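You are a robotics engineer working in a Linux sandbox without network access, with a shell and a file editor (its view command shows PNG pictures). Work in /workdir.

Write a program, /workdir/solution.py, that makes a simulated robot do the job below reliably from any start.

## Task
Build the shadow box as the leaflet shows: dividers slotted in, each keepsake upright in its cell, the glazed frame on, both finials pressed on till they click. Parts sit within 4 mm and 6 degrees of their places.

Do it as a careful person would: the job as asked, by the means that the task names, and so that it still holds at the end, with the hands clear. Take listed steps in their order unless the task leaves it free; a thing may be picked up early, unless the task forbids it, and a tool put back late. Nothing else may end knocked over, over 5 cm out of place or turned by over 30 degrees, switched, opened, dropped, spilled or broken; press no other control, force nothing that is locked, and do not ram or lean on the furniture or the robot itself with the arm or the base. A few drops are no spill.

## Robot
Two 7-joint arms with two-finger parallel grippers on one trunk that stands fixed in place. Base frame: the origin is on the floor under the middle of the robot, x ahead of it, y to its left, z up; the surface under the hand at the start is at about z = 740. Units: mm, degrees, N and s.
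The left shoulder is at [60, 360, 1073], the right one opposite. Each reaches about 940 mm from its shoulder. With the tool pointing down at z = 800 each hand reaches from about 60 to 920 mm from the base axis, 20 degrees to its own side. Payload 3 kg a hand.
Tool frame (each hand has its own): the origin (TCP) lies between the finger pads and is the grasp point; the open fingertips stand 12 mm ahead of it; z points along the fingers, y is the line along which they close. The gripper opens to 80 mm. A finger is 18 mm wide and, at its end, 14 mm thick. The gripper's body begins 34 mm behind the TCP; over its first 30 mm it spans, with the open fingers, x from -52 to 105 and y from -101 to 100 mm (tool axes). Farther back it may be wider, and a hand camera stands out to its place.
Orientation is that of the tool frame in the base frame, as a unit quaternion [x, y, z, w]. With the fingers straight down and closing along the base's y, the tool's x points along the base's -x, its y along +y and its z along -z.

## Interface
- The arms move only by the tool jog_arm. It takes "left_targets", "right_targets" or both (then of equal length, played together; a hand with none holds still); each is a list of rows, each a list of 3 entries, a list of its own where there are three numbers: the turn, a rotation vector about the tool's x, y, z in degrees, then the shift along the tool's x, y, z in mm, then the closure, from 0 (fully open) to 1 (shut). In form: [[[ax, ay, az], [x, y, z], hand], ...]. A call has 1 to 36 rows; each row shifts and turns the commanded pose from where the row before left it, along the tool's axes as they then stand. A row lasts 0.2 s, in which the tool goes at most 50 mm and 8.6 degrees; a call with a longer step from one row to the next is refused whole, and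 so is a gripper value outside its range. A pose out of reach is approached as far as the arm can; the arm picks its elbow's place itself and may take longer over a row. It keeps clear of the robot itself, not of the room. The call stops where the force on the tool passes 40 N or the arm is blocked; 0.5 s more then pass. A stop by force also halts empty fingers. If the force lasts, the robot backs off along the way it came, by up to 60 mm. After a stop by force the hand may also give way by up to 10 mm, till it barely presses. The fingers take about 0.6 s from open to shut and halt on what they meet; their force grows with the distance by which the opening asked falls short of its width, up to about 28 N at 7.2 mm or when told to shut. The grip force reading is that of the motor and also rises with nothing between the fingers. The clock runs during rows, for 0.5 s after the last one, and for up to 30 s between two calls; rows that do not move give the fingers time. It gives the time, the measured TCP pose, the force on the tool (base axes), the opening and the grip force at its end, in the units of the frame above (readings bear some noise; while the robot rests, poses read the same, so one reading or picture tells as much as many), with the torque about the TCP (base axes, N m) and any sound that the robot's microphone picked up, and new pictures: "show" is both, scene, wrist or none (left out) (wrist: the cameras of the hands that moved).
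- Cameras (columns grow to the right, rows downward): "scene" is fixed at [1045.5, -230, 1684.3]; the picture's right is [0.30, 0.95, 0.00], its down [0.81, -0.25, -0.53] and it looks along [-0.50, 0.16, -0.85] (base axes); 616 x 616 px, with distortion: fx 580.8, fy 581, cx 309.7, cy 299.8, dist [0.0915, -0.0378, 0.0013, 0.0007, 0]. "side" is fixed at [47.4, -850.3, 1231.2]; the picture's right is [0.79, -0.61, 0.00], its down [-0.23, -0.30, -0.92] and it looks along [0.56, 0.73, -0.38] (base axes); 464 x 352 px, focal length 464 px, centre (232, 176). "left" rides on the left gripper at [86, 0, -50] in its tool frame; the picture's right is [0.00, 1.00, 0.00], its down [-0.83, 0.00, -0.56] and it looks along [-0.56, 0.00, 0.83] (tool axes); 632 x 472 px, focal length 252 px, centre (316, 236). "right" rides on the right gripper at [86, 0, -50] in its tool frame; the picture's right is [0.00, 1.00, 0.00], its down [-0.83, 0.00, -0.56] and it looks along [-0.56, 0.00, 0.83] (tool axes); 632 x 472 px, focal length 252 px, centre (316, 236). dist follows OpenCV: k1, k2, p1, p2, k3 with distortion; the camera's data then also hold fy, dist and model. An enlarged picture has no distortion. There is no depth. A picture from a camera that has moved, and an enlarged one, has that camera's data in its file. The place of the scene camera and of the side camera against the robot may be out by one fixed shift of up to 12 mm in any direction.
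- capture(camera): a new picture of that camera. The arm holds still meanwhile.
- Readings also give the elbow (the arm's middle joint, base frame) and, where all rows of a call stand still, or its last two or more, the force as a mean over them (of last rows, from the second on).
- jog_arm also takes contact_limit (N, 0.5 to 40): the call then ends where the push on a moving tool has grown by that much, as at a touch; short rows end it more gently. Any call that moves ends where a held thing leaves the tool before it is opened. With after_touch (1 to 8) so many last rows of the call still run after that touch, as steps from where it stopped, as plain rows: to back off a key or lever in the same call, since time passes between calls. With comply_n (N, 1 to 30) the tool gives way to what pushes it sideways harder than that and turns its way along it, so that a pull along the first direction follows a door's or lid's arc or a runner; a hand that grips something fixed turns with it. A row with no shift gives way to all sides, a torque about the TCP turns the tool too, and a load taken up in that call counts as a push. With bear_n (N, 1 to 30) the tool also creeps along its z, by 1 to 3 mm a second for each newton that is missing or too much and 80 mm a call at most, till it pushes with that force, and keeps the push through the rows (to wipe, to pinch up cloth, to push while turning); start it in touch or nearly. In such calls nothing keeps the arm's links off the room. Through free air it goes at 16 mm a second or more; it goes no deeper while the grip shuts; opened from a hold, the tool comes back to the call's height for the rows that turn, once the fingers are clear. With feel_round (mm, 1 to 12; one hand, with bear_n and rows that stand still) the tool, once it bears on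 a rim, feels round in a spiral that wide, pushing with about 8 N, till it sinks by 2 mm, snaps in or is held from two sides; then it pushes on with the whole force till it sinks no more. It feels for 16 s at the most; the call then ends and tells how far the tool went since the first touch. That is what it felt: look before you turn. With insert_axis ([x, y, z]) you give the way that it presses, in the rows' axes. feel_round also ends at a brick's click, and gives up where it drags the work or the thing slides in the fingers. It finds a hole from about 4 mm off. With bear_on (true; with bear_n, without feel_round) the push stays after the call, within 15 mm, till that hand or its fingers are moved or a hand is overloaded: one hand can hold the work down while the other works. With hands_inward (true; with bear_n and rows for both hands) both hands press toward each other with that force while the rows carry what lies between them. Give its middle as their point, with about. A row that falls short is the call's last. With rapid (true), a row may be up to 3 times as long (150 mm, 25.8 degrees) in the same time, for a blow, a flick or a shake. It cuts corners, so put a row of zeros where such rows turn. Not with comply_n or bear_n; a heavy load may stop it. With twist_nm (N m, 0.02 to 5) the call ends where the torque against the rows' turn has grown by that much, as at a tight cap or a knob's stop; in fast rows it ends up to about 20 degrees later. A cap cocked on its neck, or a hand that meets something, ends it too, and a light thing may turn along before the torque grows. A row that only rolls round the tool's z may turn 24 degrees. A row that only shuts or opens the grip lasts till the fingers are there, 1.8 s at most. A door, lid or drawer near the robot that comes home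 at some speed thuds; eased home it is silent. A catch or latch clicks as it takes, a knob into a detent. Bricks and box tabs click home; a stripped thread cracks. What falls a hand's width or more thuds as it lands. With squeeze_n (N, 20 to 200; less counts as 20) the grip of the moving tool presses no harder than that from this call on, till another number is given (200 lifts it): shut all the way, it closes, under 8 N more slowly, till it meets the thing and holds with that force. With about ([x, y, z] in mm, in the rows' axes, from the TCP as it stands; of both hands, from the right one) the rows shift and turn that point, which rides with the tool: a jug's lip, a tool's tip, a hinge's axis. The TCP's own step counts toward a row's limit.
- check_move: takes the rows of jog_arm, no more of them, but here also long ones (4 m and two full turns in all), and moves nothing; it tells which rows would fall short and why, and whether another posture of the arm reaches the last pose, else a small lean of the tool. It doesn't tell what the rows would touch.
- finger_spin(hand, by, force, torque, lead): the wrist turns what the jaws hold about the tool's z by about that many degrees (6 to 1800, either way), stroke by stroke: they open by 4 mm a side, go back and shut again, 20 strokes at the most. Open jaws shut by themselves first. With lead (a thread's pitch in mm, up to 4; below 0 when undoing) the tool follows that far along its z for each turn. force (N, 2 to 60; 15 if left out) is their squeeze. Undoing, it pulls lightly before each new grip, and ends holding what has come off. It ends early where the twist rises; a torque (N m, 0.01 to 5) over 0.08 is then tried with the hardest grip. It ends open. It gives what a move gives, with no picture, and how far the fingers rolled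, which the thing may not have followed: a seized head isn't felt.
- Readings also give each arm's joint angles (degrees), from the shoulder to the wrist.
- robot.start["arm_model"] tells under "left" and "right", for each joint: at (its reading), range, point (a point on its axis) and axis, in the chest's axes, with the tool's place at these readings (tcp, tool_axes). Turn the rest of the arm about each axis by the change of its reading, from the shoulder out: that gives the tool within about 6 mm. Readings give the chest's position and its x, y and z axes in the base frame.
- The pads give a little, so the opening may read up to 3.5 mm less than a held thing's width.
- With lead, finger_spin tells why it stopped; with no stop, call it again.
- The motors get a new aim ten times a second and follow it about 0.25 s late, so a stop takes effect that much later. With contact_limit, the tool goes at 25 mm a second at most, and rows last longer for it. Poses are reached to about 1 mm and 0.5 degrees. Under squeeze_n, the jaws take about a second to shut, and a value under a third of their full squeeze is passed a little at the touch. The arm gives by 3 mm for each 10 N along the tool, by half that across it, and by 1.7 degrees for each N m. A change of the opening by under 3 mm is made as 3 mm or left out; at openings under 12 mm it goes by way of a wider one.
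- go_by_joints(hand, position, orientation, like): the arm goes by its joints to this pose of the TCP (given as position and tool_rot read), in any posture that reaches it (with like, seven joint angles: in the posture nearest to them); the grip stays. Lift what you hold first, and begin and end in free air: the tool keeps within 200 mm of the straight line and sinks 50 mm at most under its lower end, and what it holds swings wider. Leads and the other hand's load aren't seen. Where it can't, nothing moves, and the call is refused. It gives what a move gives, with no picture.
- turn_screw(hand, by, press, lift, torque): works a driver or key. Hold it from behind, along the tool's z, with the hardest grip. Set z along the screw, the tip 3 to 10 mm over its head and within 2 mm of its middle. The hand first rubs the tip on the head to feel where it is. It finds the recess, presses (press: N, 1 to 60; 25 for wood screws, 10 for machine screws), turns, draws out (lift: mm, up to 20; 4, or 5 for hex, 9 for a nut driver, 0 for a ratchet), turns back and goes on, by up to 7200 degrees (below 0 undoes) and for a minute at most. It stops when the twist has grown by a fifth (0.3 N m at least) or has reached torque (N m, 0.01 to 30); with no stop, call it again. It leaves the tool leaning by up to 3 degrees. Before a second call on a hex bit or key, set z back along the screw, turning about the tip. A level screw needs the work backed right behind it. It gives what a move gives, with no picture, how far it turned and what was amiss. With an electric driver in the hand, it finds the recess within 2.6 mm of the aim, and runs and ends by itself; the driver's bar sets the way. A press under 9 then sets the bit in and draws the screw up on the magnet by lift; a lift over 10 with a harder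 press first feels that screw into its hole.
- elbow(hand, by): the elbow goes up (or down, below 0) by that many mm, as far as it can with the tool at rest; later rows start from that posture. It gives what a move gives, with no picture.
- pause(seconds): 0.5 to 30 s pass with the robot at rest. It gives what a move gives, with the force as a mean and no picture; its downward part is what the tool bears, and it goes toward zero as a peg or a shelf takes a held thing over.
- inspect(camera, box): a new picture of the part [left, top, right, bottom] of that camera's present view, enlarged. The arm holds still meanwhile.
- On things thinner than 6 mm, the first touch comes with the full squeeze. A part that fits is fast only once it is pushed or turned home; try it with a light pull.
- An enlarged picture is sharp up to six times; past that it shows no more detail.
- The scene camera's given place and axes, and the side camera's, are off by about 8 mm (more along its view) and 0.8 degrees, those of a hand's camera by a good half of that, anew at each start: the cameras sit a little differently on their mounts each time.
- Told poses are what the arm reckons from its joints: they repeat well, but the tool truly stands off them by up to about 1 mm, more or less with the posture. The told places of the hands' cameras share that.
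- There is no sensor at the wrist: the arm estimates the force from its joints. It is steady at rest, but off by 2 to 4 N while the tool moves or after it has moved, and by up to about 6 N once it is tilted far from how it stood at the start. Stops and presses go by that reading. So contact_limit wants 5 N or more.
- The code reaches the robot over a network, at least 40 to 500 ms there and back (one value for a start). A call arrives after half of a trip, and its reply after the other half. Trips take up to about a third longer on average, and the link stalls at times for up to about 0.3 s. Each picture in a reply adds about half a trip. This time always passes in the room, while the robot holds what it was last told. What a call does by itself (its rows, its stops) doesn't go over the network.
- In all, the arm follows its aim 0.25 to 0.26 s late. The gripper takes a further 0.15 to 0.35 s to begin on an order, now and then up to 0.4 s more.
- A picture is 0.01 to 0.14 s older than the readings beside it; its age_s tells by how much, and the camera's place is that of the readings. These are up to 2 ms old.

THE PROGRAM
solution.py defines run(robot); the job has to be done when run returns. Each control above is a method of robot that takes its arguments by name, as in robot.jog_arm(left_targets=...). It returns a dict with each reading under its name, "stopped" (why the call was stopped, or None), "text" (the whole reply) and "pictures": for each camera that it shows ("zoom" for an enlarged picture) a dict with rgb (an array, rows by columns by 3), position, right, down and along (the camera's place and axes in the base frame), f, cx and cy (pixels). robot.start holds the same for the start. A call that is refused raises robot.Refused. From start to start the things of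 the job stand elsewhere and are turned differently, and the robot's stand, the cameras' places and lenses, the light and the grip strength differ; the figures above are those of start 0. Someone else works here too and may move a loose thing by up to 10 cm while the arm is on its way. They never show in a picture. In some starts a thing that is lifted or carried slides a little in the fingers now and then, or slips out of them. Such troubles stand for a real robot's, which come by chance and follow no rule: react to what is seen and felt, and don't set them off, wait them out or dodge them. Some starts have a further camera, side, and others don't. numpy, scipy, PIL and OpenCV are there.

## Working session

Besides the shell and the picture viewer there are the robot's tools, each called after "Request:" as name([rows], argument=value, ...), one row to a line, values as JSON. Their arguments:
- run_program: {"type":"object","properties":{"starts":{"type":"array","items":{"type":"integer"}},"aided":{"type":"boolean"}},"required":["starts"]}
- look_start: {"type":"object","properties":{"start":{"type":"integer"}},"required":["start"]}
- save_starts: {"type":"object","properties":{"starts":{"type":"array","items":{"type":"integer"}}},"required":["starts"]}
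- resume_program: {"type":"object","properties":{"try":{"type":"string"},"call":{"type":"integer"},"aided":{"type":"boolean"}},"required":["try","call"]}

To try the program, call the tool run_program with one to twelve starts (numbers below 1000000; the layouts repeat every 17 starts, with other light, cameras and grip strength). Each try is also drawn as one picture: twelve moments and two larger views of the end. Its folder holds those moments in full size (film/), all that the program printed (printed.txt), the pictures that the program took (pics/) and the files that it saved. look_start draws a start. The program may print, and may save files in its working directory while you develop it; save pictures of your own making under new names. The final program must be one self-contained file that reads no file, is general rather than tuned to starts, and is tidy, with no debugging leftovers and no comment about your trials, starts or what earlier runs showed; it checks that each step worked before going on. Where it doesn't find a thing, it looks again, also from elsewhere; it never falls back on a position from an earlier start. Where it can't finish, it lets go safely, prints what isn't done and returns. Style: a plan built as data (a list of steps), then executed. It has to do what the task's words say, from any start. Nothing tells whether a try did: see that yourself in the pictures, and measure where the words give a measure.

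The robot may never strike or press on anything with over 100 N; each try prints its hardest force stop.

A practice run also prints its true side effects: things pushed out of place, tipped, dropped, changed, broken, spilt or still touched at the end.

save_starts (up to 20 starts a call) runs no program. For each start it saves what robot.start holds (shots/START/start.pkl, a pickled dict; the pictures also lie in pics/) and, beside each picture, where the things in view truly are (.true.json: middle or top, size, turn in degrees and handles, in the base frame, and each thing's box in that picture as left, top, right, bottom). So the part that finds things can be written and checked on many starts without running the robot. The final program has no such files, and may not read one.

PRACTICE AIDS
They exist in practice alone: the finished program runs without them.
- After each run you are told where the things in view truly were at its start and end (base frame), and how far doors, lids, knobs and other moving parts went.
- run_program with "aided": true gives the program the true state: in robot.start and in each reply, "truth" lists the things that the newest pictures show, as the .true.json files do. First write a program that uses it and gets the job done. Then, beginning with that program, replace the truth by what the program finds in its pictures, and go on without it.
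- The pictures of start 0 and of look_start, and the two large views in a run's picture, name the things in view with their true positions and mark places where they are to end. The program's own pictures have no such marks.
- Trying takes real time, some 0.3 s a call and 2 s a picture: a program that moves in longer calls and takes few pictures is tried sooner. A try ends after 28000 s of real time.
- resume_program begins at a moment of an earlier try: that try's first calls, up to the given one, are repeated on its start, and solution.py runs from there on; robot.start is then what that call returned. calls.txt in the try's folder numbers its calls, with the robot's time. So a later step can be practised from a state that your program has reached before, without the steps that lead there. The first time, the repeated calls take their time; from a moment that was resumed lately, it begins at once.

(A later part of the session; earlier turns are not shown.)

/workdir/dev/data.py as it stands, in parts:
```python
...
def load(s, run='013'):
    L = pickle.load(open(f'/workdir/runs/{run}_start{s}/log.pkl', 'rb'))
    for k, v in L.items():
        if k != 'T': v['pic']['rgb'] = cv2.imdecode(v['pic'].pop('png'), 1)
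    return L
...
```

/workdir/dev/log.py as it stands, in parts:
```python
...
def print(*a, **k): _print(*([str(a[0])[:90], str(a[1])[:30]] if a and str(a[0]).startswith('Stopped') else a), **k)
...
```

```bash
cd /workdir; sed -n 1,420p final_063.py
```

```text
"""Build the shadow box: dividers, keepsakes, glazed frame, finials.

The hand cameras are calibrated on the empty case, every part is found by laying a model of
its shape and colour on the pictures, and each step of PLAN is checked before the next begins.
Units: mm, degrees, N.
"""
import contextlib
import itertools
import math
from dataclasses import dataclass

import cv2
import numpy as np
from scipy.ndimage import gaussian_filter, uniform_filter1d
from scipy.optimize import minimize

# ---------------------------------------------------------------- geometry

X, Y, Z = np.eye(3)
SIDES = np.array([-1, 1])
CIRCLE = np.array([(math.cos(a), math.sin(a), 0) for a in np.radians(np.arange(0, 360, 15))])
SPHERE = np.vstack([np.roll(CIRCLE, k, axis=1) for k in range(3)])


def unit(vector):
    return np.asarray(vector, float) / max(np.linalg.norm(vector), 1e-9)


def turn(vector):
    """The rotation matrix of a rotation vector in degrees."""
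    return cv2.Rodrigues(np.radians(np.asarray(vector, float)))[0]


def angle_between(a, b):
    return math.degrees(math.acos(np.clip(unit(a) @ unit(b), -1, 1)))


def heading(vector):
    return math.degrees(math.atan2(vector[1], vector[0]))


def swing(a, b):
    """The rotation vector that takes direction a to direction b by the shortest way."""
    axis = np.cross(a, b)
    return (unit(axis) if np.linalg.norm(axis) > 1e-9 else X) * angle_between(a, b)


def wrapped(angle, middle=0.0, period=360.0):
    return (angle - middle + period / 2) % period - period / 2 + middle


def corners(xs, ys, zs):
    return np.array(list(itertools.product(xs, ys, zs)), float)


class Pose:
    """A rigid placement. Calling it maps points, `@` chains two of them."""

    def __init__(self, p=(0, 0, 0), R=np.eye(3)):
        self.p, self.R = np.array(p, float), R

    @classmethod
    def level(cls, x, y, z, yaw):
        return cls((x, y, z), turn(Z * yaw))

    def __call__(self, points):
        return np.asarray(points, float) @ self.R.T + self.p

    def __matmul__(self, other):
        return Pose(self(other.p), self.R @ other.R)

    @property
    def inverse(self):
        return Pose(-self.p @ self.R, self.R.T)

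    @property
    def yaw(self):
        return heading(self.R[:, 0])

    @property
    def tilt(self):
        return angle_between(self.R[:, 2], Z)

    def shifted(self, shift):
        return Pose(self.p + shift, self.R)

    def at_height(self, z):
        return Pose((*self.p[:2], z), self.R)

    def nudged(self, change):
        """Shifted (first three numbers) and turned (last three) in its own axes."""
        return self @ Pose(change[:3], turn(change[3:]))


def pointing_down(yaw=0.0, lean=0.0):
    """Tool axes with the fingers down; with lean they point ahead, away from the camera's side."""
    return turn(Z * yaw) @ turn(Y * -lean) @ np.diag([-1.0, 1.0, -1.0])


# ---------------------------------------------------------------- the things

TABLE_Z, MAT_Z, RACK_Z = 740.0, 748.0, 753.0
FLOOR, GLASS = 6.0, 2.6     # over the undersides of the case and of the frame
FINGERTIP = 12.0    # ahead of the TCP


@dataclass(frozen=True)
class Paint:
    """A colour: hue, chroma and log2 brightness against the surroundings, each with its spread."""

    hue: tuple
    chroma: tuple
    light: tuple

    def misfit(self, colours):
        along, across, light = np.moveaxis(colours @ turn(Z * self.hue[0]), -1, 0)
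        return (((along - self.chroma[0]) / self.chroma[1]) ** 2 + (across / self.width) ** 2
                + ((light - self.light[0]) / self.light[1]) ** 2)

    @property
    def width(self):
        return 0.02 + max(self.chroma) * math.radians(self.hue[1])

    def match(self, colours):
        return ramp(self.misfit(colours), 12, 4)

    def density(self, colours):
        return (1 + self.misfit(colours) / 10) ** -6.5 / (15 * self.width * self.chroma[1] * self.light[1])


GREEN = Paint((134, 6), (0.43, 0.11), (-0.4, 0.5))
LEAF = Paint((86, 5), (0.37, 0.07), (0.0, 0.5))
BLUE = Paint((223, 5), (0.52, 0.12), (0.1, 0.5))
PURPLE = Paint((272, 4), (0.46, 0.1), (0.15, 0.45))
PINK = Paint((347, 7), (0.44, 0.11), (0.4, 0.5))
ORANGE = Paint((22, 2), (0.72, 0.07), (0.6, 0.45))
RED = Paint((2, 3), (0.63, 0.07), (-0.2, 0.6))
TAN = Paint((28, 2), (0.45, 0.07), (0.3, 0.5))
BROWN = Paint((25, 4), (0.35, 0.09), (-0.4, 0.4))
GOLD = Paint((38, 3), (0.70, 0.09), (0.0, 0.7))
EGG = Paint((198, 5), (0.21, 0.04), (0.7, 0.45))
WHITE = Paint((10, 25), (0.055, 0.05), (0.8, 0.25))
CREAM = Paint((27, 8), (0.14, 0.04), (0.3, 0.45))
SILVER = Paint((25, 15), (0.05, 0.08), (-0.4, 0.4))
BLACK = Paint((10, 15), (0.05, 0.06), (-1.8, 0.45))
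BLACKER_THAN_SHADE = Paint((10, 15), (0.06, 0.07), (-2.0, 0.3))
TEAL = Paint((181, 5), (0.44, 0.09), (-0.1, 0.6))
YELLOW = Paint((39, 2), (0.72, 0.06), (0.1, 0.6))
GILT = Paint((38, 2), (0.61, 0.06), (0.2, 0.6))
GREY = Paint((30, 45), (-0.04, 0.09), (0.0, 0.7))
DARK = Paint((0, 45), (0.04, 0.1), (-1.8, 0.45))


@dataclass(frozen=True)
class Grip:
    """A way to hold a thing: the tool's pose in the thing's axes, and the opening that it reads."""

    pose: Pose
    width: float
    cost: float = 0
    improvised: bool = False    # it suits the thing only as that lies now, and its width is a guess


def strung(corner_points):
    """Points close together along the lines from each of these to the next."""
    ends = np.array(corner_points, float)
    return np.vstack([ends[:1], *(np.linspace(a, b, math.ceil(np.linalg.norm(a - b) / 2) + 1)[1:]
                                  for a, b in zip(ends, ends[1:]))])


@dataclass(eq=False)
class Round:
    """A kind of thing turned about its upright axis; its origin is the middle of its foot."""

    name: str
    hold: tuple         # height of the fingertips, and the opening there, when held from above
    waist: tuple        # height and opening at the part by which it is held when it lies
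    marks: list         # (paint, radius, height) of discs that tell it from afar
    layers: list        # (paint, outline as (radius, height) pairs) of convex layers, lowest first
    catches = ()

    def __post_init__(self):
        self.paints, outlines = zip(*self.layers)
        self.pieces = [(number, self.rings(outline)) for number, outline in enumerate(outlines, 1)]
        self.points, self.solids = np.vstack([self.rings(strung(outline)) for outline in outlines]), []
        self.height, self.foot = self.points[:, 2].max(), outlines[0][0][0]
        self.middle = Z * self.height / 2
        self.radius = np.linalg.norm(self.points - self.middle, axis=1).max()
        self.turns = [Pose.level(0, 0, 0, yaw) for yaw in range(0, 360, 18)]
        sidesteps = (0, 3.5, -3.5) if self.foot < 9 else (0,)     # the fingers are wider than such a thing
        self.grips = sorted((self.grip(self.hold[0] + 3 + abs(lean) / 12, self.hold[1], lean, 3,
                                       abs(lean) / 3 + abs(aside) / 2, aside)
                             for lean in range(-40, 41, 8) for aside in sidesteps), key=lambda grip: grip.cost)
        self.turning_grips = [self.grip(*self.waist, side * lean, depth, 3 * (6 - depth))
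                              for depth in (6, 3) for lean in range(30, 180, 8) for side in SIDES]
        hull = cv2.convexHull(np.vstack([*outlines, [(0, 0), (0, self.height)]]).astype(np.float32))[:, 0]
        sides = [end - start for start, end in zip(hull, np.roll(hull, -1, 0)) if start[0] + end[0] > 0]
        self.rests = [abs(heading(side)) for side in sides if np.linalg.norm(side) > 3.9]   # tilts at which it can lie
        # Upside down, it goes from one hand to another that faces it and closes crosswise.
        crosswise = Grip(Pose.level(0, 0, 0, 90) @ self.grips[0].pose, self.hold[1])
        self.relays = [(self.grip(*self.waist, lean, 4), crosswise) for lean in (180, 162, -162)]
        self.offers = [turn(X * side * 90) @ turn(Z * yaw) for side in SIDES for yaw in (90, -90)]

    @staticmethod
    def rings(outline):
        return np.vstack([CIRCLE * radius + Z * height for radius, height in outline])

    @staticmethod
    def grip(height, width, lean, depth, cost=0, aside=0):
        R = pointing_down(0, lean)
        return Grip(Pose(X * aside + Z * height - R[:, 2] * (FINGERTIP - depth), R), width, cost)

    def lying(self, middle, axis):
        """The pose that puts its middle there and its upright axis along `axis`."""
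        R = turn(Z * heading(axis)) @ turn(Y * angle_between(axis, Z))
        return Pose(middle - R @ self.middle, R)


@dataclass(eq=False)
class Box:
    """A kind of rectangular thing; its origin is the middle of its underside, x its long way."""

    name: str
    paint: Paint
    tint: tuple             # weights of red, green and blue by which it stands out
    outside: tuple          # half length, half width and the two heights of the edges that show
    inside: tuple = None    # the same for its hollow
    studs: tuple = ()       # tops of what sticks out of it
    grips: tuple = ()
    catches = relays = offers = ()

    def __post_init__(self):
        self.half, self.height = np.array(self.outside[:2]), self.outside[3]
        self.middle = Z * self.height / 2
        self.turns = [Pose(), Pose.level(0, 0, 0, 180)]
        (x, y), heights = self.half, (0, self.height)
        self.hull = corners(x * SIDES, y * SIDES, heights)
        self.solids, self.paints, self.radius = [self.hull], [self.paint], np.hypot(x, y) + 1
        if self.inside:
            self.solids = [corners(side * np.array(xs), side * np.array(ys), heights) for side in SIDES
                           for xs, ys in (((-x, x), (self.inside[1], y)), ((self.inside[0], x), (-y, y)))]
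        self.pieces = [(1, solid) for solid in self.solids]
        self.tumbles = [0 * Z, *(axis * side * 20 for axis in (X, Y) for side in SIDES)]
        rims = [strung(solid[[1, 3, 7, 5, 1]]) for solid in self.solids]
        self.points = np.vstack([*rims, *(CIRCLE * 3 + stud for stud in self.studs), self.hull])


class Divider(Box):
    """A strip on edge, with two notches that open to its top or its foot."""

    def __init__(self, name, paint, tint, half_length, notch, open_at, catches):
        super().__init__(name, paint, tint, (half_length, 2, 0, 27))
        self.catches = catches      # heights over its seat at which it enters slots
        self.flat = Box(name, paint, tint, (half_length, 13.5, 0, 4))
        self.crest = Box(name, paint, tint, (half_length, 2, 27, 27))
        self.tumbles = [X * roll for roll in range(0, 180, 36)]
        teeth = (notch + 2.5, half_length), (2.5 - notch, notch - 2.5), (-half_length, -notch - 2.5)
        self.pieces = [(1, corners(xs, (-2, 2), (13.5, open_at))) for xs in teeth]
        self.pieces.append((1, corners(half_length * SIDES, (-2, 2), (13.5, 27 - open_at))))
        self.grips = sorted((self.by_faces(x, yaw, lean) for x in (0, 16, -16, 56, -56) for yaw in (0, 180)
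                             for lean in (0, 10, -10, 20, -20)), key=lambda grip: grip.cost)
        # Lying flat, it is taken by its edges at one end, and the other hand takes the other end.
        self.relays = [(self.by_edges(x, side * (90 + askew), depth), self.by_faces(x - 130, 0, 0))
                       for x in (74, 60) for side in SIDES for askew in (0, 15, -15, 30, -30) for depth in (1, 3, 6)]
        self.offers = [turn(Z * yaw) @ turn(X * roll) for yaw in (90, -90) for roll in (45, -45)]

    @staticmethod
    def by_faces(x, yaw, lean):
        return Grip(Pose((x, 0, 25), pointing_down(yaw, lean)), 3.5, abs(x) / 6 + abs(lean) / 2)

    def by_edges(self, x, roll, depth):
        R = turn(X * roll) @ pointing_down(180)
        askew = math.radians(abs(abs(roll) - 90))
        beyond = depth + 13.5 * math.sin(askew)
        pose = Pose(self.middle + X * x + R[:, 2] * (beyond - FINGERTIP), R)
        return Grip(pose, 27 * math.cos(askew) + 4 * math.sin(askew) - 1, 30 * askew + 6 / depth + (74 - x) / 7)


FRAME_GRIPS = [Grip(Pose((x, y, 16.8), pointing_down(yaw + flip)), 15.6, cost)
               for x, y, yaw, cost in ((0, 91, 0, 0), (103, 0, 90, 12)) for flip in (0, 180)]
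RING = np.array([0, 105.5, 4])

MAT = Box('mat', GREY, (-1, 0, 1), (420, 170, 8, 8))
RACK = Box('rack', BROWN, (1, 0, -1), (65, 70, 0, 16))
CASE = Box('case', DARK, (-0.33, -0.33, -0.33), (108.6, 96.65, 0.5, 34), (96.7, 84.8, 6.7, 33.8),
           studs=((-103, 0, 53), (103, 0, 53), RING))
FRAME = Box('glazed frame', GILT, (0.5, 0.5, -1), (110.7, 98.7, 11.6, 11.6), (95, 83, 11.6, 11.6), grips=FRAME_GRIPS)
LONG_DIVIDER = Divider('long divider', TEAL, (-1, 0.5, 0.5), 100, 33, 27, catches=(28,))
SHORT_DIVIDER = Divider('short divider', YELLOW, (0.3, 0.7, -1), 88, 29, 0, catches=(28, 11.5))

BOTTLE = Round('ink bottle', (17.5, 13.5), (7, 26), [(GREEN, 12, 12)],
               [(GREEN, [(13.3, 0), (13.5, 13.5), (7, 17)]), (GREEN, [(7.3, 17), (7, 25)])])
WATCH = Round('watch face', (5, 34.8), (5, 34.8), [(WHITE, 16, 11)],
              [(SILVER, [(17.8, 0), (18, 9), (17, 11)]), (WHITE, [(16.3, 11)])])
REEL = Round('cotton reel', (18, 26.8), (12.5, 26.8), [(RED, 13, 4), (TAN, 13, 25)],
             [(TAN, [(14, 0), (14, 3)]), (RED, [(12.7, 3), (12.7, 22)]), (TAN, [(14, 22), (14, 25)])])
THIMBLE = Round('thimble', (10, 17.8), (9, 19), [(BLUE, 10, 10)], [(BLUE, [(10.5, 0), (9, 16), (5, 22)])])
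ROSE = Round('rose', (9, 32.2), (9, 32.2), [(PINK, 15, 12)],
             [(LEAF, [(13, 0), (13, 3)]), (PINK, [(8, 3), (17, 10), (16, 14), (10, 17.5)])])
TOADSTOOL = Round('toadstool', (11, 31.2), (14, 31.2), [(ORANGE, 15, 17)],
                  [(CREAM, [(13, 0), (11.5, 3)]), (CREAM, [(7, 3), (7, 11)]),
                   (ORANGE, [(7, 11), (15.5, 12), (16.5, 16), (13, 22.5), (6, 26)])])
NEST = Round('nest', (15, 14.6), (8, 36.6), [(EGG, 7, 19), (BROWN, 18, 10)],
             [(BROWN, [(15, 0), (19, 5), (18.5, 12.5)]), (EGG, [(8, 14), (8, 20), (4, 24)])])
KNOB = Round('china knob', (11, 28.5), (13.5, 28.5), [(PURPLE, 14, 15)],
             [(GOLD, [(11, 0), (11, 2), (6, 3)]), (GOLD, [(6, 3), (6, 9)]),
              (PURPLE, [(6, 9), (15, 10), (15, 17.5), (8, 22), (4, 23)])])
COG = Round('cog', (6, 14.8), (2, 35.6), [(GOLD, 16, 5)],
            [(GOLD, [(17.5, 0), (17.5, 4)]), (GOLD, [(7.5, 4), (7.5, 12)]), (GOLD, [(4, 12)])])
FINIAL = Round('finial', (3.5, 14), (5, 14), [(BLACKER_THAN_SHADE, 7, 7), (BLACK, 7, 7)],
               [(BLACK, [(7.5, 0), (7.5, 8), (6, 13), (2, 17)])])


# ---------------------------------------------------------------- the plan


@dataclass(frozen=True)
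class Step:
    """One step of the leaflet. The place is in the case's axes: x from peg to peg, y to the ring."""

    action: str
    kind: object
    x: float
    y: float
    z: float
    yaw: float = 0

    @property
    def place(self):
        return Pose.level(self.x, self.y, self.z, self.yaw)

    def __str__(self):
        return f"{self.action.replace('_', ' ')} the {self.kind.name} at ({self.x}, {self.y})"


PLAN = [
    Step('slot_in', LONG_DIVIDER, 0, 29, 6),
    Step('slot_in', LONG_DIVIDER, 0, -29, 6),
    Step('slot_in', SHORT_DIVIDER, 33, 0, 6, 90),
    Step('slot_in', SHORT_DIVIDER, -33, 0, 6, 90),
    Step('stand_in', BOTTLE, 66, 58, 6),
    Step('stand_in', WATCH, 0, 58, 6),
    Step('stand_in', REEL, -66, 58, 6),
    Step('stand_in', THIMBLE, 66, 0, 6),
    Step('stand_in', ROSE, 0, 0, 6),
    Step('stand_in', TOADSTOOL, -66, 0, 6),
    Step('stand_in', NEST, 66, -58, 6),
    Step('stand_in', KNOB, 0, -58, 6),
    Step('stand_in', COG, -66, -58, 6),
    Step('lay_on', FRAME, 0, 0, 34),
    Step('press_on', FINIAL, 103, 0, 46.5),
    Step('press_on', FINIAL, -103, 0, 46.5),
]


# ---------------------------------------------------------------- pictures


def ramp(values, zero, one):
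    return np.clip((values - zero) / (one - zero), 0, 1)


def fill_hull(image, pixels, value):
    hull = cv2.convexHull(np.clip(pixels * 16, -1e6, 1e6).round().astype(np.int32))
    cv2.fillConvexPoly(image, hull, value, shift=4)


class View:
    """A picture of a hand's camera, together with where that hand stood."""

    def __init__(self, picture, arm):
        self.arm, self.tool, self.opening, self.load = arm, arm.measured, arm.opening, arm.load_hulls()
        u, _, v = np.linalg.svd(np.stack([picture[k] for k in ('right', 'down', 'along')], 1))
        self.told = Pose(picture['position'], u @ v)
        self.f = picture['f']
        self.centre = np.array([picture['cx'], picture['cy']]) - 0.5
        self.raw = cv2.GaussianBlur(picture['rgb'].astype(np.float32), (0, 0), 0.7)
        self.size = np.array(self.raw.shape[1::-1])

    @property
    def camera(self):
        return self.told @ self.arm.mount

    @property
    def rgb(self):
        """The picture with the mat's colour made grey; what is overexposed stays white."""
        return np.minimum(self.raw * self.arm.white_balance, 255 * self.arm.white_balance.min())

    def project(self, points, camera=None):
        seen = (camera or self.camera).inverse(points)
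        return seen[..., :2] / np.maximum(seen[..., 2:], 1.0) * self.f + self.centre

    def sample(self, image, pixels):
        """The image's values at these pixels; NaN outside it."""
        rows = pixels.reshape(len(pixels), -1, 2).astype(np.float32)
        values = cv2.remap(image.astype(np.float32), rows, None, cv2.INTER_LINEAR, borderValue=(np.nan,) * 4)
        return values.reshape(pixels.shape[:-1] + image.shape[2:])

    def clear_of(self, hulls=()):
        """1 where neither the gripper nor one of these convex bodies is in the way, else NaN."""
        clear = np.ones(self.raw.shape[:2], np.float32)
        inner = self.opening / 2 - 1
        fingers = [[*corners((-10, 10), (side * inner, side * (inner + 17)), (-6, 13)),
                    *corners((-13, 13), (side * (inner + 8), side * (inner + 52)), (-36,))]
                   for side in (-1, 1)]
        palm = corners((-52, 24), (-101, 101), (-34, -40))
        for hull in [*map(self.tool, fingers), self.tool(palm), *self.load, *hulls]:
            if self.camera.inverse(hull)[:, 2].max() > 1:
                fill_hull(clear, self.project(hull), np.nan)
        return clear

    def colours(self, distance):
        """Each pixel's chroma (two numbers) and log2 brightness against the 40 mm or so round it."""
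        rgb = self.rgb
        top = rgb.max(2)
        shrink = min(1.0, distance / self.f / 4)
        small = cv2.resize(np.minimum(top, 255), None, fx=shrink, fy=shrink, interpolation=cv2.INTER_AREA)
        around = cv2.resize(cv2.medianBlur(small.astype(np.uint8), 21).astype(np.float32), tuple(self.size))
        hue = np.radians(cv2.cvtColor(rgb, cv2.COLOR_RGB2HSV)[..., 0])
        chroma = (top - rgb.min(2)) / (top + 8)
```

```bash
cd /workdir; cat > dev/kick.py <<'E'
import pickle, sys, glob, re, numpy as np
np.set_printoptions(suppress=True, precision=1, linewidth=220)
KEEP=('bottle','watch','reel','thimble','rose','toadstool','nest','knob','cog')
for d in sys.argv[1:]:
    try: L=pickle.load(open(f'{d}/log.pkl','rb'))
    except Exception as e: continue
    V=[v for v in L['views'] if v.get('truth')]
    if not V or 14 not in L['states']: continue
    marks=[L['states'][k][0] for k in (13,14,15) if k in L['states']]+[10**6]
    def state(n):
        T={}
        for v in V:
            if v['n']<=n:
                for t in v['truth']: T[t['name']]=t
        return T
    S=[state(n) for n in marks]; out=[]
    for a,b in zip(S,S[1:]):
        ca,cb=[[t for k,t in s.items() if 'case' in k][0] for s in (a,b)]
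        dc=np.array(cb['centre'])-ca['centre']; dy=np.radians(cb['yaw']-ca['yaw'])
        mv=[]
        for k in a:
            if any(w in k for w in KEEP):
                e=np.array(b[k]['centre'])-a[k]['centre']-dc
                mv.append((np.linalg.norm(e),k.split()[-1],b[k]['yaw']-a[k]['yaw']))
        m=max(mv); y=max(mv,key=lambda x:abs(x[2]))
        out.append(f'case {dc[:2]} {np.degrees(dy):3.0f} max {m[0]:.1f} {m[1][:5]:5s} yaw {y[2]:3.0f}')
    print(d[5:], ' | '.join(out))
E
python dev/kick.py runs/0{25,35,42,43,49,62,65}_start* 2>&1 | tail -80
```

```text
025_start136 case [0. 0.]   0 max 0.0 toads yaw   0 | case [0. 0.]   0 max 0.0 toads yaw   0 | case [0. 0.]   0 max 1.0 cog   yaw   0
025_start137 case [0. 0.]   1 max 1.0 reel  yaw   0 | case [0. 0.]  -1 max 1.0 reel  yaw   0 | case [-1.  0.]   1 max 1.0 toads yaw   1
025_start138 case [0. 0.]   0 max 1.0 rose  yaw   0 | case [0. 0.]   0 max 0.0 toads yaw   0 | case [0. 0.]   0 max 1.0 toads yaw   1
025_start139 case [0. 0.]   0 max 0.0 toads yaw   0 | case [-1. -1.]   1 max 1.4 reel  yaw   1 | case [0. 0.]   0 max 0.0 toads yaw   0
025_start140 case [0. 0.]   0 max 1.0 toads yaw   0 | case [0. 0.]   0 max 0.0 toads yaw   0 | case [0. 0.]   0 max 1.4 reel  yaw   0
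025_start141 case [0. 0.]   0 max 0.0 toads yaw   0 | case [0. 0.]   0 max 0.0 toads yaw   0 | case [1. 0.]   0 max 1.4 reel  yaw   1
025_start144 case [0. 0.]   0 max 0.0 toads yaw   1 | case [0. 0.]   0 max 1.4 nest  yaw   1 | case [3. 3.]  -1 max 2.2 bottl yaw  -1
025_start147 case [0. 0.]   0 max 0.0 toads yaw   0 | case [0. 0.]   0 max 0.0 toads yaw   0 | case [-1.  0.]   0 max 1.0 thimb yaw   1
025_start149 case [0. 0.]   0 max 0.0 toads yaw   0 | case [1. 0.]   0 max 1.4 nest  yaw   1 | case [0. 0.]   0 max 1.0 toads yaw   0
025_start150 case [-1. -2.]   0 max 5.4 reel  yaw  -1 | case [0. 0.]   0 max 1.0 cog   yaw   0 | case [0. 1.]   0 max 1.0 toads yaw   0
035_start155 case [0. 0.]   0 max 0.0 toads yaw   0 | case [0. 0.]   0 max 0.0 toads yaw   0 | case [0. 0.]   0 max 1.4 nest  yaw   0
035_start158 case [0. 0.]   0 max 0.0 toads yaw   0 | case [0. 0.]   0 max 0.0 toads yaw   0 | case [0. 0.]   0 max 0.0 toads yaw   0
035_start159 case [0. 0.]   0 max 1.0 toads yaw   0 | case [0. 0.]   0 max 0.0 toads yaw   0 | case [0. 0.]   0 max 1.0 thimb yaw   0
035_start160 case [0. 0.]   0 max 0.0 toads yaw   0 | case [0. 0.]   0 max 0.0 toads yaw   0 | case [0. 0.]   0 max 1.0 toads yaw   1
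035_start161 case [0. 1.]   0 max 1.4 toads yaw   1 | case [0. 0.]   0 max 0.0 toads yaw   0
035_start166 case [0. 0.]   0 max 0.0 toads yaw   1 | case [ 0. -1.]   0 max 1.0 toads yaw   0 | case [0. 0.]   0 max 1.0 nest  yaw   0
042_start170 case [0. 0.]   0 max 0.0 toads yaw   0 | case [-1.  0.]  -1 max 1.4 reel  yaw  -1 | case [0. 0.]   1 max 1.0 nest  yaw   0
042_start171 case [1. 0.]   0 max 1.4 thimb yaw  -1 | case [0. 0.]   0 max 1.0 thimb yaw   0 | case [0. 0.]   0 max 0.0 toads yaw   0
042_start172 case [0. 0.]   0 max 0.0 toads yaw   0 | case [0. 0.]   0 max 1.0 nest  yaw   0 | case [0. 0.]   0 max 1.0 nest  yaw   0
042_start173 case [0. 0.]   0 max 0.0 toads yaw   0 | case [0. 0.]   0 max 1.4 nest  yaw   1 | case [0. 0.]   0 max 1.0 thimb yaw   0
042_start175 case [0. 0.]   0 max 0.0 toads yaw   0 | case [0. 0.]   0 max 0.0 toads yaw   0 | case [0. 0.]   0 max 0.0 toads yaw   0
042_start177 case [0. 0.]   0 max 0.0 toads yaw   0 | case [0. 0.]   0 max 0.0 toads yaw   0 | case [0. 0.]   0 max 0.0 toads yaw   0
042_start178 case [0. 0.]   0 max 0.0 toads yaw   0 | case [0. 0.]   0 max 1.0 thimb yaw   1 | case [0. 0.]   0 max 1.0 toads yaw   0
042_start180 case [0. 0.]   0 max 0.0 toads yaw   0 | case [-1.  0.]   0 max 1.4 bottl yaw  -1 | case [0. 0.]   0 max 0.0 toads yaw   0
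065_start219 case [0. 0.]   0 max 0.0 toads yaw   0 | case [0. 0.]   0 max 0.0 toads yaw   0 | case [1. 0.]   0 max 1.4 thimb yaw   0
065_start223 case [0. 0.]   0 max 0.0 toads yaw   0 | case [ 1. -1.]   0 max 1.4 reel  yaw   1 | case [1. 0.]   0 max 13.5 cog   yaw   1
065_start226 case [0. 0.]   0 max 0.0 toads yaw   0 | case [0. 0.]   0 max 1.0 thimb yaw   1 | case [0. 1.]   0 max 1.4 toads yaw   1
065_start228 case [ 1. -2.]   0 max 1.4 rose  yaw  -1 | case [0. 0.]   0 max 1.0 reel  yaw   0 | case [2. 1.]   0 max 2.2 face  yaw   4
```

```bash
cd /workdir; for f in runs/0{43,49,62,65}_start*/log.txt; do echo -n "$(echo $f | cut -d/ -f2): "; awk '/STEP 14/{p=1} p' $f | grep " jog " | grep -v "w 2[0-9]\.\|w 3[0-9]\." | sed "s/.*jog [a-z]* //; s/{'contact_limit': \([0-9]*\)}/CL\1/; s/{'bear_n': \([0-9]*\)}/B\1/; s/\[[-0-9.]*, [-0-9.]*, \([0-9.]*\)\] F \[[-0-9.]*, [-0-9.]*, \([-0-9.]*\)\]/z\1 F\2/; s/stopped in row[^:]*: TOUCH.*/T/; s/heard: //; s/[][\"']//g; s/w [0-9.]*//" | cut -c1-42 | tr '\n' '|' | cut -c1-260; echo; done; grep -n "RELEASE" final_063.py
```

```text
043_start181: CL7 z810.5 F0.4  T|CL5 z824.4 F0.2  T|B20 z822.9 F19.2  snap|CL7 z813.9 F0.1  T|CL5 z824.8 F-0.1  T|B20 z823.5 F21.1  |B30 z823.3 F29.4  |{} z842.4 F-1.5  snap|

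043_start182: 
043_start183: CL7 z812.6 F2.9  T|{} z867.1 F0.3  right hand out of reach, a|{} z919.5 F-0.3  stopped in row 5 (left ha|{} z947.3 F3.9  left hand out of reach, ap|{} z855.9 F-2.0  stopped in row 15 (left h|

043_start184: CL7 z811.0 F2.4  T|CL5 z824.9 F0.8  T|B20 z823.3 F19.4  snap|CL7 z811.6 F1.5  T|CL5 z825.3 F-0.3  T|B20 z823.7 F20.7  snap|

043_start185: 
043_start186: CL7 z810.6 F3.1  |CL5 z825.2 F0.0  T|B20 z823.8 F20.5  snap|CL7 z810.5 F0.3  T|CL5 z824.0 F0.9  T|B20 z822.2 F19.2  snap|

043_start187: CL7 z811.1 F5.0  |CL5 z825.1 F3.0  T|B20 z823.2 F18.9  snap|CL7 z815.6 F1.0  T|CL12 z815.4 F0.9  |CL12 z812.2 F0.7  |CL7 z810.3 F4.2  |CL5 z824.5 F0.1  T|B20 z823.1 F19.2  snap|

043_start188: CL7 z810.7 F3.2  T|CL5 z825.7 F3.0  T|B20 z824.0 F20.5  snap|CL7 z809.8 F3.4  T|CL5 z825.0 F-1.2  T|B20 z823.5 F20.2  snap|

043_start189: CL7 z810.2 F5.6  |CL5 z824.4 F4.8  T|B20 z823.1 F20.3  snap|CL7 z815.0 F2.7  T|CL12 z814.8 F5.3  |CL12 z814.8 F9.8  |CL7 z814.9 F3.7  T|CL12 z814.5 F3.8  |CL12 z813.4 F5.6  |CL7 z809.5 F4.3  T|CL5 z825.1 F0.3  T|B20 z823.5 F20.2  snap|

043_start190: CL7 z811.1 F-0.7  T|CL5 z824.5 F-0.2  T|B20 z823.1 F19.2  snap|CL7 z810.1 F4.0  |CL5 z824.4 F0.6  T|B20 z822.9 F20.4  snap|

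043_start191: CL7 z810.2 F2.5  T|CL5 z824.4 F1.4  T|B20 z823.2 F20.5  snap|CL7 z810.8 F1.6  T|CL5 z824.6 F1.3  T|B20 z823.0 F20.2  snap|

043_start192: CL7 z814.6 F-0.6  T|CL12 z813.6 F0.0  |CL12 z810.9 F1.8  |CL7 z810.8 F7.2  |CL5 z824.8 F2.0  T|B20 z823.3 F21.4  snap|CL7 z811.9 F-1.1  T|CL5 z824.9 F2.6  T|B20 z823.5 F19.9  snap|

049_start193: 
049_start194: CL7 z811.2 F2.8  T|CL5 z824.9 F-0.2  T|B20 z823.2 F19.1  snap|CL7 z814.9 F0.4  T|CL12 z814.4 F1.5  |CL12 z811.7 F0.9  |CL7 z811.1 F1.7  T|CL5 z825.6 F1.0  T|B20 z824.1 F19.3  snap|

049_start195: CL7 z763.4 F3.3  |CL7 z764.8 F1.8  |CL7 z816.5 F0.8  T|CL12 z816.5 F-0.3  |CL12 z813.4 F-2.1  |CL7 z811.0 F3.2  |CL5 z825.3 F0.6  T|B20 z823.7 F20.8  snap|CL7 z816.4 F-1.0  T|CL12 z816.5 F1.3  |CL12 z816.4 F5.9  |CL7 z816.3 F11.7  |CL12 z815.3 F0.5  |CL12 z812

049_start196: CL7 z816.8 F0.2  T|CL12 z816.8 F-0.3  |CL12 z815.1 F0.3  |CL7 z814.5 F-0.1  T|CL12 z815.3 F3.7  |CL12 z812.4 F-0.2  |CL7 z811.5 F2.7  |CL5 z825.0 F0.4  T|B20 z823.4 F21.0  snap|CL7 z812.8 F2.4  T|CL5 z825.0 F0.9  T|B20 z823.3 F18.7  snap|

049_start197: CL7 z810.9 F-0.7  T|CL5 z825.1 F-0.5  T|B20 z823.4 F18.9  snap|CL7 z810.2 F0.5  T|CL5 z825.0 F0.9  T|B20 z823.7 F20.6  snap|

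049_start198: CL7 z816.4 F-0.7  T|CL12 z815.2 F-1.3  |CL12 z812.3 F-1.2  |CL7 z810.7 F-0.6  T|CL5 z824.9 F-0.2  T|B20 z823.2 F19.8  snap|CL7 z816.6 F0.5  T|CL12 z816.8 F0.2  |CL12 z815.5 F0.7  |CL7 z811.2 F0.6  |CL5 z824.7 F1.0  T|B20 z823.2 F20.0  snap|

049_start199: 
049_start200: CL7 z811.3 F5.3  |CL5 z824.9 F3.7  T|B20 z823.8 F19.9  |B30 z823.4 F29.6  snap|CL7 z812.5 F1.6  T|CL5 z824.4 F-0.3  T|B20 z823.1 F19.6  |B30 z822.7 F29.2  snap|

049_start201: CL7 z810.8 F3.6  |CL5 z824.8 F1.6  T|B20 z823.3 F20.0  snap|CL7 z811.3 F5.1  |CL5 z825.2 F1.2  T|B20 z823.8 F21.2  snap|

049_start202: CL7 z811.4 F1.3  T|CL5 z825.1 F2.0  T|B20 z824.0 F19.5  |B30 z823.9 F29.7  |{} z841.5 F-0.4  snap|CL7 z816.1 F0.6  T|CL12 z816.7 F1.6  |CL12 z815.1 F-0.2  |CL7 z812.8 F1.7  |CL5 z825.0 F-2.0  T|B20 z823.7 F20.3  |B30 z823.2 F31.1  snap|

049_start203: CL7 z810.9 F0.4  |CL5 z825.0 F-2.3  T|B20 z823.6 F20.1  snap|CL7 z816.6 F-0.1  T|CL12 z816.6 F4.0  |CL12 z816.4 F8.9  |CL7 z816.4 F2.3  T|CL12 z815.4 F-0.6  |CL12 z812.6 F0.1  |CL7 z811.0 F4.9  |CL5 z825.4 F0.1  T|B20 z823.8 F20.7  snap|

049_start204: CL7 z814.9 F1.2  T|CL12 z814.5 F2.2  |CL12 z811.9 F0.9  |CL7 z809.7 F2.3  T|CL5 z825.1 F1.5  T|B20 z823.8 F19.2  |B30 z823.5 F33.3  snap|{} z823.8 F9.3  stopped in row 1 (right ha|CL7 z814.4 F2.0  T|CL12 z813.4 F2.0  |CL12 z811.5 F3.6  |CL7 z811.3 F7.6  |CL5 z

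062_start205: CL7 z811.3 F2.2  T|CL5 z825.1 F0.5  T|B20 z823.4 F20.6  snap|CL7 z811.0 F2.8  |CL5 z824.9 F-0.1  T|B20 z823.4 F19.1  snap|

062_start206: CL7 z816.2 F-0.1  T|CL12 z815.3 F1.5  |CL12 z812.3 F0.7  |CL7 z810.8 F1.5  T|CL5 z825.2 F1.7  T|B20 z824.0 F19.7  snap|CL7 z810.2 F2.9  |CL5 z824.4 F1.2  T|B20 z822.7 F20.4  snap|

062_start207: CL7 z810.8 F-0.9  T|CL5 z824.3 F0.0  T|B20 z822.9 F19.6  snap|CL7 z815.3 F0.7  T|CL12 z815.4 F2.5  |CL12 z815.3 F7.3  |CL7 z815.4 F0.3  T|CL12 z814.6 F3.2  |CL12 z811.1 F0.8  |CL7 z810.0 F1.2  T|CL5 z824.4 F-0.6  T|B20 z822.8 F19.7  snap|

062_start208: 
062_start209: 
062_start210: 
062_start211: CL7 z809.2 F1.3  T|CL5 z824.6 F-0.3  T|B20 z823.2 F18.7  snap|CL7 z810.3 F3.5  |CL5 z824.9 F0.9  T|B20 z823.7 F19.9  snap|

062_start212: CL7 z812.6 F0.9  |CL5 z824.0 F-0.4  T|B20 z822.3 F18.9  snap|CL7 z763.0 F-0.9  |

062_start213: CL7 z816.5 F0.1  T|CL12 z816.7 F0.6  |CL12 z816.4 F4.2  |CL7 z816.4 F1.6  T|CL12 z815.9 F0.8  |CL12 z813.7 F2.0  |CL7 z811.1 F3.8  |CL5 z825.0 F1.5  T|B20 z823.7 F19.0  snap|CL7 z816.7 F1.3  T|CL12 z816.5 F1.9  |CL12 z813.1 F0.8  |CL7 z810.9 F1.5  T|CL5 z824.4

062_start214: CL7 z814.4 F-1.0  T|CL5 z824.4 F-0.3  T|B20 z822.8 F20.4  snap|CL7 z815.7 F-0.6  T|CL12 z816.0 F-1.6  |CL12 z815.5 F3.4  |CL7 z815.4 F9.0  |CL12 z816.3 F-1.0  |CL12 z815.5 F1.8  |CL7 z815.6 F6.5  |CL7 z764.0 F-0.7  T|CL7 z816.4 F-0.7  T|CL12 z816.7 F-0.9  |CL1

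062_start215: CL7 z815.3 F0.2  T|CL12 z814.1 F0.0  |CL12 z811.4 F0.5  |CL7 z809.8 F1.5  T|CL5 z825.1 F1.3  T|B20 z823.6 F20.7  snap|CL7 z811.5 F0.9  T|CL5 z825.6 F0.8  T|B20 z824.1 F20.5  snap|

062_start216: CL7 z810.7 F0.9  T|CL5 z825.6 F2.9  T|B20 z824.2 F19.5  snap|CL7 z811.8 F2.5  T|CL5 z824.9 F0.1  T|B20 z823.5 F19.8  snap|

065_start219: CL7 z810.2 F3.7  |CL5 z824.3 F0.0  T|B20 z822.9 F18.8  snap|CL7 z810.9 F1.9  |CL5 z824.5 F-0.2  T|B20 z823.3 F20.7  snap|

065_start223: CL7 z809.7 F-1.1  snap, T|CL7 z810.8 F1.7  T|

065_start226: CL7 z814.5 F-0.8  T|CL12 z814.4 F0.1  |CL12 z811.4 F0.4  |CL7 z811.0 F1.4  T|CL5 z825.0 F0.5  T|B20 z823.8 F19.2  snap|CL7 z816.8 F1.7  T|CL12 z816.3 F-0.6  |CL12 z812.6 F1.2  |CL7 z811.5 F1.2  T|CL5 z826.1 F1.8  T|B20 z824.6 F17.7  snap|

065_start228: CL7 z810.2 F2.8  |CL5 z824.9 F-3.5  T|B20 z823.5 F19.6  snap|CL7 z814.8 F-3.1  T|CL12 z814.0 F-3.3  |CL12 z811.5 F-2.6  |CL7 z811.1 F2.4  |CL5 z824.8 F0.3  T|B20 z823.1 F20.1  snap|

1100:    RELEASE = 4.0   # by how much the fingers open to let go
1174:                room = self.scene.room(tool.shifted(Z * (drop - 2)), grip.width + self.RELEASE, self.obstacles)
1904:        self.release(arm, arm.opening + Planner.RELEASE)
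```

```bash
cd /workdir; cat > solution.py <<'E'
def run(robot):
    def show(tag, r):
        T = robot.capture(camera='scene')['truth']
        print(tag, r['right_position'], r['right_ft_force'], r['right_gripper_width'], r.get('heard'), r['stopped'] and r['stopped'][:70])
        print('   ', [(t['name'].split()[-1], t['centre'], t['tilt']) for t in T if any(w in t['name'] for w in ('case', 'cog', 'finial', 'frame'))])
    show('start', robot.start)
    r = robot.jog_arm(right_targets=[[[0, 0, 0], [0, 0, 3], 1]] * 4, contact_limit=7)
    show('feel', r)
    c = 1 - (r['right_gripper_width'] + 4) / 80
    r = robot.jog_arm(right_targets=[[[0, 0, 0], [0, 0, 0], c]] * 3)
    show('open', r)
    r = robot.jog_arm(right_targets=[[[0, 0, 0], [0, 0, -8.75], c]] * 4 + [[[0, 0, 0], [0, 0, 0], c]] * 2)
    show('up', r)
E
```

```text
(no output)
```

Request:
resume_program(try="065_start223", call=838, aided=true)

```text
start 223: the program ran to its end; ended at 1312 s after 7 calls; force stops 0; side effects: none; picture: runs/066_start223/film.png
truly, at the start (base frame, mm): shadow box case middle [599.0, 0.0, 774.0], turned -90.0 degrees; long teal divider middle [594.0, 270.0, 766.0], turned -90.0 degrees; short yellow divider middle [662.0, 270.0, 766.0], turned -90.0 degrees; long teal divider middle [628.0, 270.0, 766.0], turned -90.0 degrees; short yellow divider middle [696.0, 270.0, 766.0], turned -90.0 degrees; red cotton reel middle [404.0, -351.0, 760.0], turned -147.0 degrees; white watch face middle [506.0, 202.0, 753.0], turned 19.0 degrees; tiny green ink bottle middle [416.0, -81.0, 760.0], turned 164.0 degrees; orange toadstool middle [456.0, 298.0, 761.0], turned -46.0 degrees; pink cast rose middle [375.0, 9.0, 753.0], turned 77.0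 degrees; blue thimble middle [372.0, 206.0, 751.0], turned -144.0 degrees; gold cog middle [440.0, 70.0, 754.0], turned -90.0 degrees; purple china knob middle [468.0, -182.0, 759.0], turned -120.0 degrees; small brown nest middle [373.0, 139.0, 756.0], turned -34.0 degrees; glazed gold frame middle [610.0, -275.0, 754.0], turned -90.0 degrees; black finial middle [437.0, -275.0, 756.0], turned 143.0 degrees
truly, at the end (base frame, mm): shadow box case middle [601.0, 0.0, 774.0], turned -89.0 degrees; long teal divider middle [563.0, -1.0, 767.0], turned -89.0 degrees; short yellow divider middle [592.0, -34.0, 767.0], turned 1.0 degrees; long teal divider middle [621.0, 1.0, 767.0], turned -89.0 degrees; short yellow divider middle [592.0, 33.0, 767.0], turned 1.0 degrees; red cotton reel middle [649.0, 67.0, 766.0], turned -145.0 degrees; white watch face middle [649.0, 1.0, 759.0], turned 20.0 degrees; tiny green ink bottle middle [651.0, -64.0, 766.0], turned 166.0 degrees; orange toadstool middle [591.0, 66.0, 767.0], turned -80.0 degrees; pink cast rose middle [592.0, -1.0, 763.0], turned 42.0 degrees; blue thimble middle [593.0, -66.0, 765.0], turned -178.0 degrees; gold cog middle [532.0, 64.0, 760.0], turned -88.0 degrees; purple china knob middle [534.0, -3.0, 765.0], turned -156.0 degrees; small brown nest middle [535.0, -68.0, 766.0], turned -32.0 degrees; glazed gold frame middle [592.0, 0.0, 788.0], turned -88.0 degrees; black finial middle [589.0, 103.0, 804.0], turned 149.0 degrees
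start [588.8, 102.4, 821.9] [-0.5, 3.2, -0.6] 13.8 None None
    [('case', [602.0, 0.0, 774.0], 0), ('cog', [532.0, 64.0, 760.0], 0), ('frame', [592.0, 0.0, 788.0], 0), ('finial', [588.0, 102.0, 815.0], 0)]
feel [590.0, 102.7, 810.8] [0.2, 4.3, 2.5] 13.8 None None
    [('case', [601.0, 0.0, 774.0], 0), ('cog', [532.0, 64.0, 760.0], 0), ('frame', [592.0, 0.0, 788.0], 0), ('finial', [589.0, 103.0, 804.0], 1)]
open [588.2, 102.2, 809.6] [-2.2, 2.7, 1.2] 17.9 None None
    [('case', [601.0, 0.0, 774.0], 0), ('cog', [532.0, 64.0, 760.0], 0), ('frame', [592.0, 0.0, 788.0], 0), ('finial', [589.0, 103.0, 804.0], 0)]
up [588.8, 102.1, 845.1] [-0.2, 3.1, 0.2] 17.9 None None
    [('case', [601.0, 0.0, 774.0], 0), ('cog', [532.0, 64.0, 760.0], 0), ('frame', [592.0, 0.0, 788.0], 0), ('finial', [589.0, 103.0, 804.0], 0)]
```

```bash
cd /workdir; md5sum final_063.py; cat > solution.py <<'E'
def run(robot):
    def show(tag, r):
        T = robot.capture(camera='scene')['truth']
        print(tag, r['right_position'], r['right_ft_force'], r['right_gripper_width'], r.get('heard'), r['stopped'] and r['stopped'][:70])
        print('   ', [(t['name'].split()[-1], t['centre'], t['tilt']) for t in T if any(w in t['name'] for w in ('case', 'cog', 'finial', 'frame'))])
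    show('after 840', robot.start)
    c = 1 - 17.8 / 80
    r = robot.jog_arm(right_targets=[[[0, 0, 0], [0, 0, -8.75], c]] * 4 + [[[0, 0, 0], [0, 0, 0], c]] * 2)
    show('up', r)
E
```

```text
aa6af416642113faee06aa30eedde804  final_063.py
```

Request:
resume_program(try="065_start223", call=840, aided=true)

```text
start 223: the program ran to its end; ended at 1312 s after 3 calls; force stops 0; side effects: none; picture: runs/067_start223/film.png
truly, at the start (base frame, mm): shadow box case middle [599.0, 0.0, 774.0], turned -90.0 degrees; long teal divider middle [594.0, 270.0, 766.0], turned -90.0 degrees; short yellow divider middle [662.0, 270.0, 766.0], turned -90.0 degrees; long teal divider middle [628.0, 270.0, 766.0], turned -90.0 degrees; short yellow divider middle [696.0, 270.0, 766.0], turned -90.0 degrees; red cotton reel middle [404.0, -351.0, 760.0], turned -147.0 degrees; white watch face middle [506.0, 202.0, 753.0], turned 19.0 degrees; tiny green ink bottle middle [416.0, -81.0, 760.0], turned 164.0 degrees; orange toadstool middle [456.0, 298.0, 761.0], turned -46.0 degrees; pink cast rose middle [375.0, 9.0, 753.0], turned 77.0 degrees; blue thimble middle [372.0, 206.0, 751.0], turned -144.0 degrees; gold cog middle [440.0, 70.0, 754.0], turned -90.0 degrees; purple china knob middle [468.0, -182.0, 759.0], turned -120.0 degrees; small brown nest middle [373.0, 139.0, 756.0], turned -34.0 degrees; glazed gold frame middle [610.0, -275.0, 754.0], turned -90.0 degrees; black finial middle [437.0, -275.0, 756.0], turned 143.0 degrees
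truly, at the end (base frame, mm): shadow box case middle [603.0, 0.0, 781.0], turned -89.0 degrees; long teal divider middle [565.0, -1.0, 777.0], turned -89.0 degrees; short yellow divider middle [594.0, -34.0, 775.0], turned 1.0 degrees; long teal divider middle [622.0, 1.0, 773.0], turned -89.0 degrees; short yellow divider middle [593.0, 33.0, 775.0], turned 1.0 degrees; red cotton reel middle [650.0, 67.0, 770.0], turned -144.0 degrees; white watch face middle [650.0, 1.0, 763.0], turned 20.0 degrees; tiny green ink bottle middle [652.0, -64.0, 770.0], turned 167.0 degrees; orange toadstool middle [593.0, 66.0, 775.0], turned -80.0 degrees; pink cast rose middle [593.0, -1.0, 770.0], turned 42.0 degrees; blue thimble middle [595.0, -66.0, 772.0], turned -178.0 degrees; purple china knob middle [536.0, -3.0, 777.0], turned -155.0 degrees; small brown nest middle [537.0, -69.0, 778.0], turned -32.0 degrees; glazed gold frame middle [595.0, -1.0, 796.0], turned -88.0 degrees; black finial middle [593.0, 103.0, 812.0], turned 147.0 degrees; black finial middle [598.0, -103.0, 810.0], turned -68.0 degrees
after 840 [588.6, 102.3, 810.9] [-1.1, 2.0, 1.1] 17.9 None None
    [('case', [603.0, 0.0, 782.0], 3), ('cog', [530.0, 62.0, 754.0], 0), ('frame', [594.0, -1.0, 796.0], 3), ('finial', [592.0, 102.0, 814.0], 3)]
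up [588.7, 102.1, 846.6] [0.1, 3.2, -0.2] 17.9 None None
    [('case', [603.0, 0.0, 781.0], 4), ('cog', [530.0, 62.0, 754.0], 0), ('frame', [595.0, -1.0, 796.0], 4), ('finial', [593.0, 103.0, 812.0], 4)]
```

```bash
cd /workdir; cat > solution.py <<'E'
def run(robot):
    def show(tag, r):
        T = robot.capture(camera='scene')['truth']
        print(tag, r['right_position'], r['right_ft_force'], r['right_gripper_width'], r.get('heard'), r['stopped'] and r['stopped'][:70])
        print('   ', [(t['name'].split()[-1], t['centre'], t['tilt']) for t in T if any(w in t['name'] for w in ('case', 'cog', 'finial', 'frame'))])
    print([(t['name'].split()[-1], t['centre'], t['tilt']) for t in robot.start.get('truth', [])])
    show('after 839', robot.start)
    c = 1 - 17.8 / 80
    r = robot.jog_arm(right_targets=[[[0, 0, 0], [0, 0, 0], c]] * 3)
    show('open', r)
E
```

```text
(no output)
```

Request:
resume_program(try="065_start223", call=839, aided=true)

```text
start 223: the program ran to its end; ended at 1310 s after 3 calls; force stops 0; side effects: none; picture: runs/068_start223/film.png
truly, at the start (base frame, mm): shadow box case middle [599.0, 0.0, 774.0], turned -90.0 degrees; long teal divider middle [594.0, 270.0, 766.0], turned -90.0 degrees; short yellow divider middle [662.0, 270.0, 766.0], turned -90.0 degrees; long teal divider middle [628.0, 270.0, 766.0], turned -90.0 degrees; short yellow divider middle [696.0, 270.0, 766.0], turned -90.0 degrees; red cotton reel middle [404.0, -351.0, 760.0], turned -147.0 degrees; white watch face middle [506.0, 202.0, 753.0], turned 19.0 degrees; tiny green ink bottle middle [416.0, -81.0, 760.0], turned 164.0 degrees; orange toadstool middle [456.0, 298.0, 761.0], turned -46.0 degrees; pink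 cast rose middle [375.0, 9.0, 753.0], turned 77.0 degrees; blue thimble middle [372.0, 206.0, 751.0], turned -144.0 degrees; gold cog middle [440.0, 70.0, 754.0], turned -90.0 degrees; purple china knob middle [468.0, -182.0, 759.0], turned -120.0 degrees; small brown nest middle [373.0, 139.0, 756.0], turned -34.0 degrees; glazed gold frame middle [610.0, -275.0, 754.0], turned -90.0 degrees; black finial middle [437.0, -275.0, 756.0], turned 143.0 degrees
truly, at the end (base frame, mm): shadow box case middle [603.0, 0.0, 781.0], turned -89.0 degrees; long teal divider middle [564.0, -1.0, 777.0], turned -89.0 degrees; short yellow divider middle [594.0, -34.0, 775.0], turned 1.0 degrees; long teal divider middle [622.0, 1.0, 773.0], turned -89.0 degrees; short yellow divider middle [593.0, 33.0, 775.0], turned 1.0 degrees; red cotton reel middle [650.0, 67.0, 770.0], turned -144.0 degrees; white watch face middle [650.0, 1.0, 763.0], turned 20.0 degrees; tiny green ink bottle middle [652.0, -64.0, 769.0], turned 167.0 degrees; orange toadstool middle [592.0, 66.0, 775.0], turned -80.0 degrees; pink cast rose middle [593.0, -1.0, 770.0], turned 42.0 degrees; blue thimble middle [595.0, -66.0, 772.0], turned -178.0 degrees; purple china knob middle [536.0, -3.0, 777.0], turned -155.0 degrees; small brown nest middle [537.0, -69.0, 778.0], turned -32.0 degrees; glazed gold frame middle [595.0, -1.0, 795.0], turned -88.0 degrees; black finial middle [594.0, 102.0, 812.0], turned 152.0 degrees; black finial middle [598.0, -103.0, 810.0], turned -68.0 degrees
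[('case', [601.0, 0.0, 774.0], 0), ('divider', [563.0, -1.0, 767.0], 0), ('divider', [592.0, -34.0, 767.0], 0), ('divider', [621.0, 1.0, 767.0], 0), ('divider', [592.0, 34.0, 767.0], 0), ('reel', [649.0, 67.0, 766.0], 0), ('face', [650.0, 1.0, 759.0], 0), ('bottle', [651.0, -64.0, 766.0], 0), ('toadstool', [591.0, 66.0, 767.0], 0), ('rose', [592.0, -1.0, 763.0], 0), ('thimble', [593.0, -66.0, 765.0], 0), ('cog', [530.0, 62.0, 757.0], 0), ('knob', [534.0, -3.0, 765.0], 0), ('nest', [535.0, -68.0, 766.0], 0), ('frame', [592.0, 0.0, 788.0], 0), ('finial', [589.0, 103.0, 804.0], 0)]
after 839 [590.1, 102.4, 810.7] [-0.6, 3.6, 1.7] 13.8 None stopped in row 4 (right hand): the force on the tool changed by as muc
    [('case', [601.0, 0.0, 774.0], 0), ('cog', [530.0, 62.0, 757.0], 0), ('frame', [592.0, 0.0, 788.0], 0), ('finial', [589.0, 103.0, 804.0], 0)]
open [589.3, 102.3, 810.5] [-0.9, 2.2, 0.7] 17.9 None None
    [('case', [603.0, 0.0, 781.0], 4), ('cog', [530.0, 62.0, 754.0], 0), ('frame', [595.0, -1.0, 795.0], 4), ('finial', [594.0, 102.0, 812.0], 4)]
```

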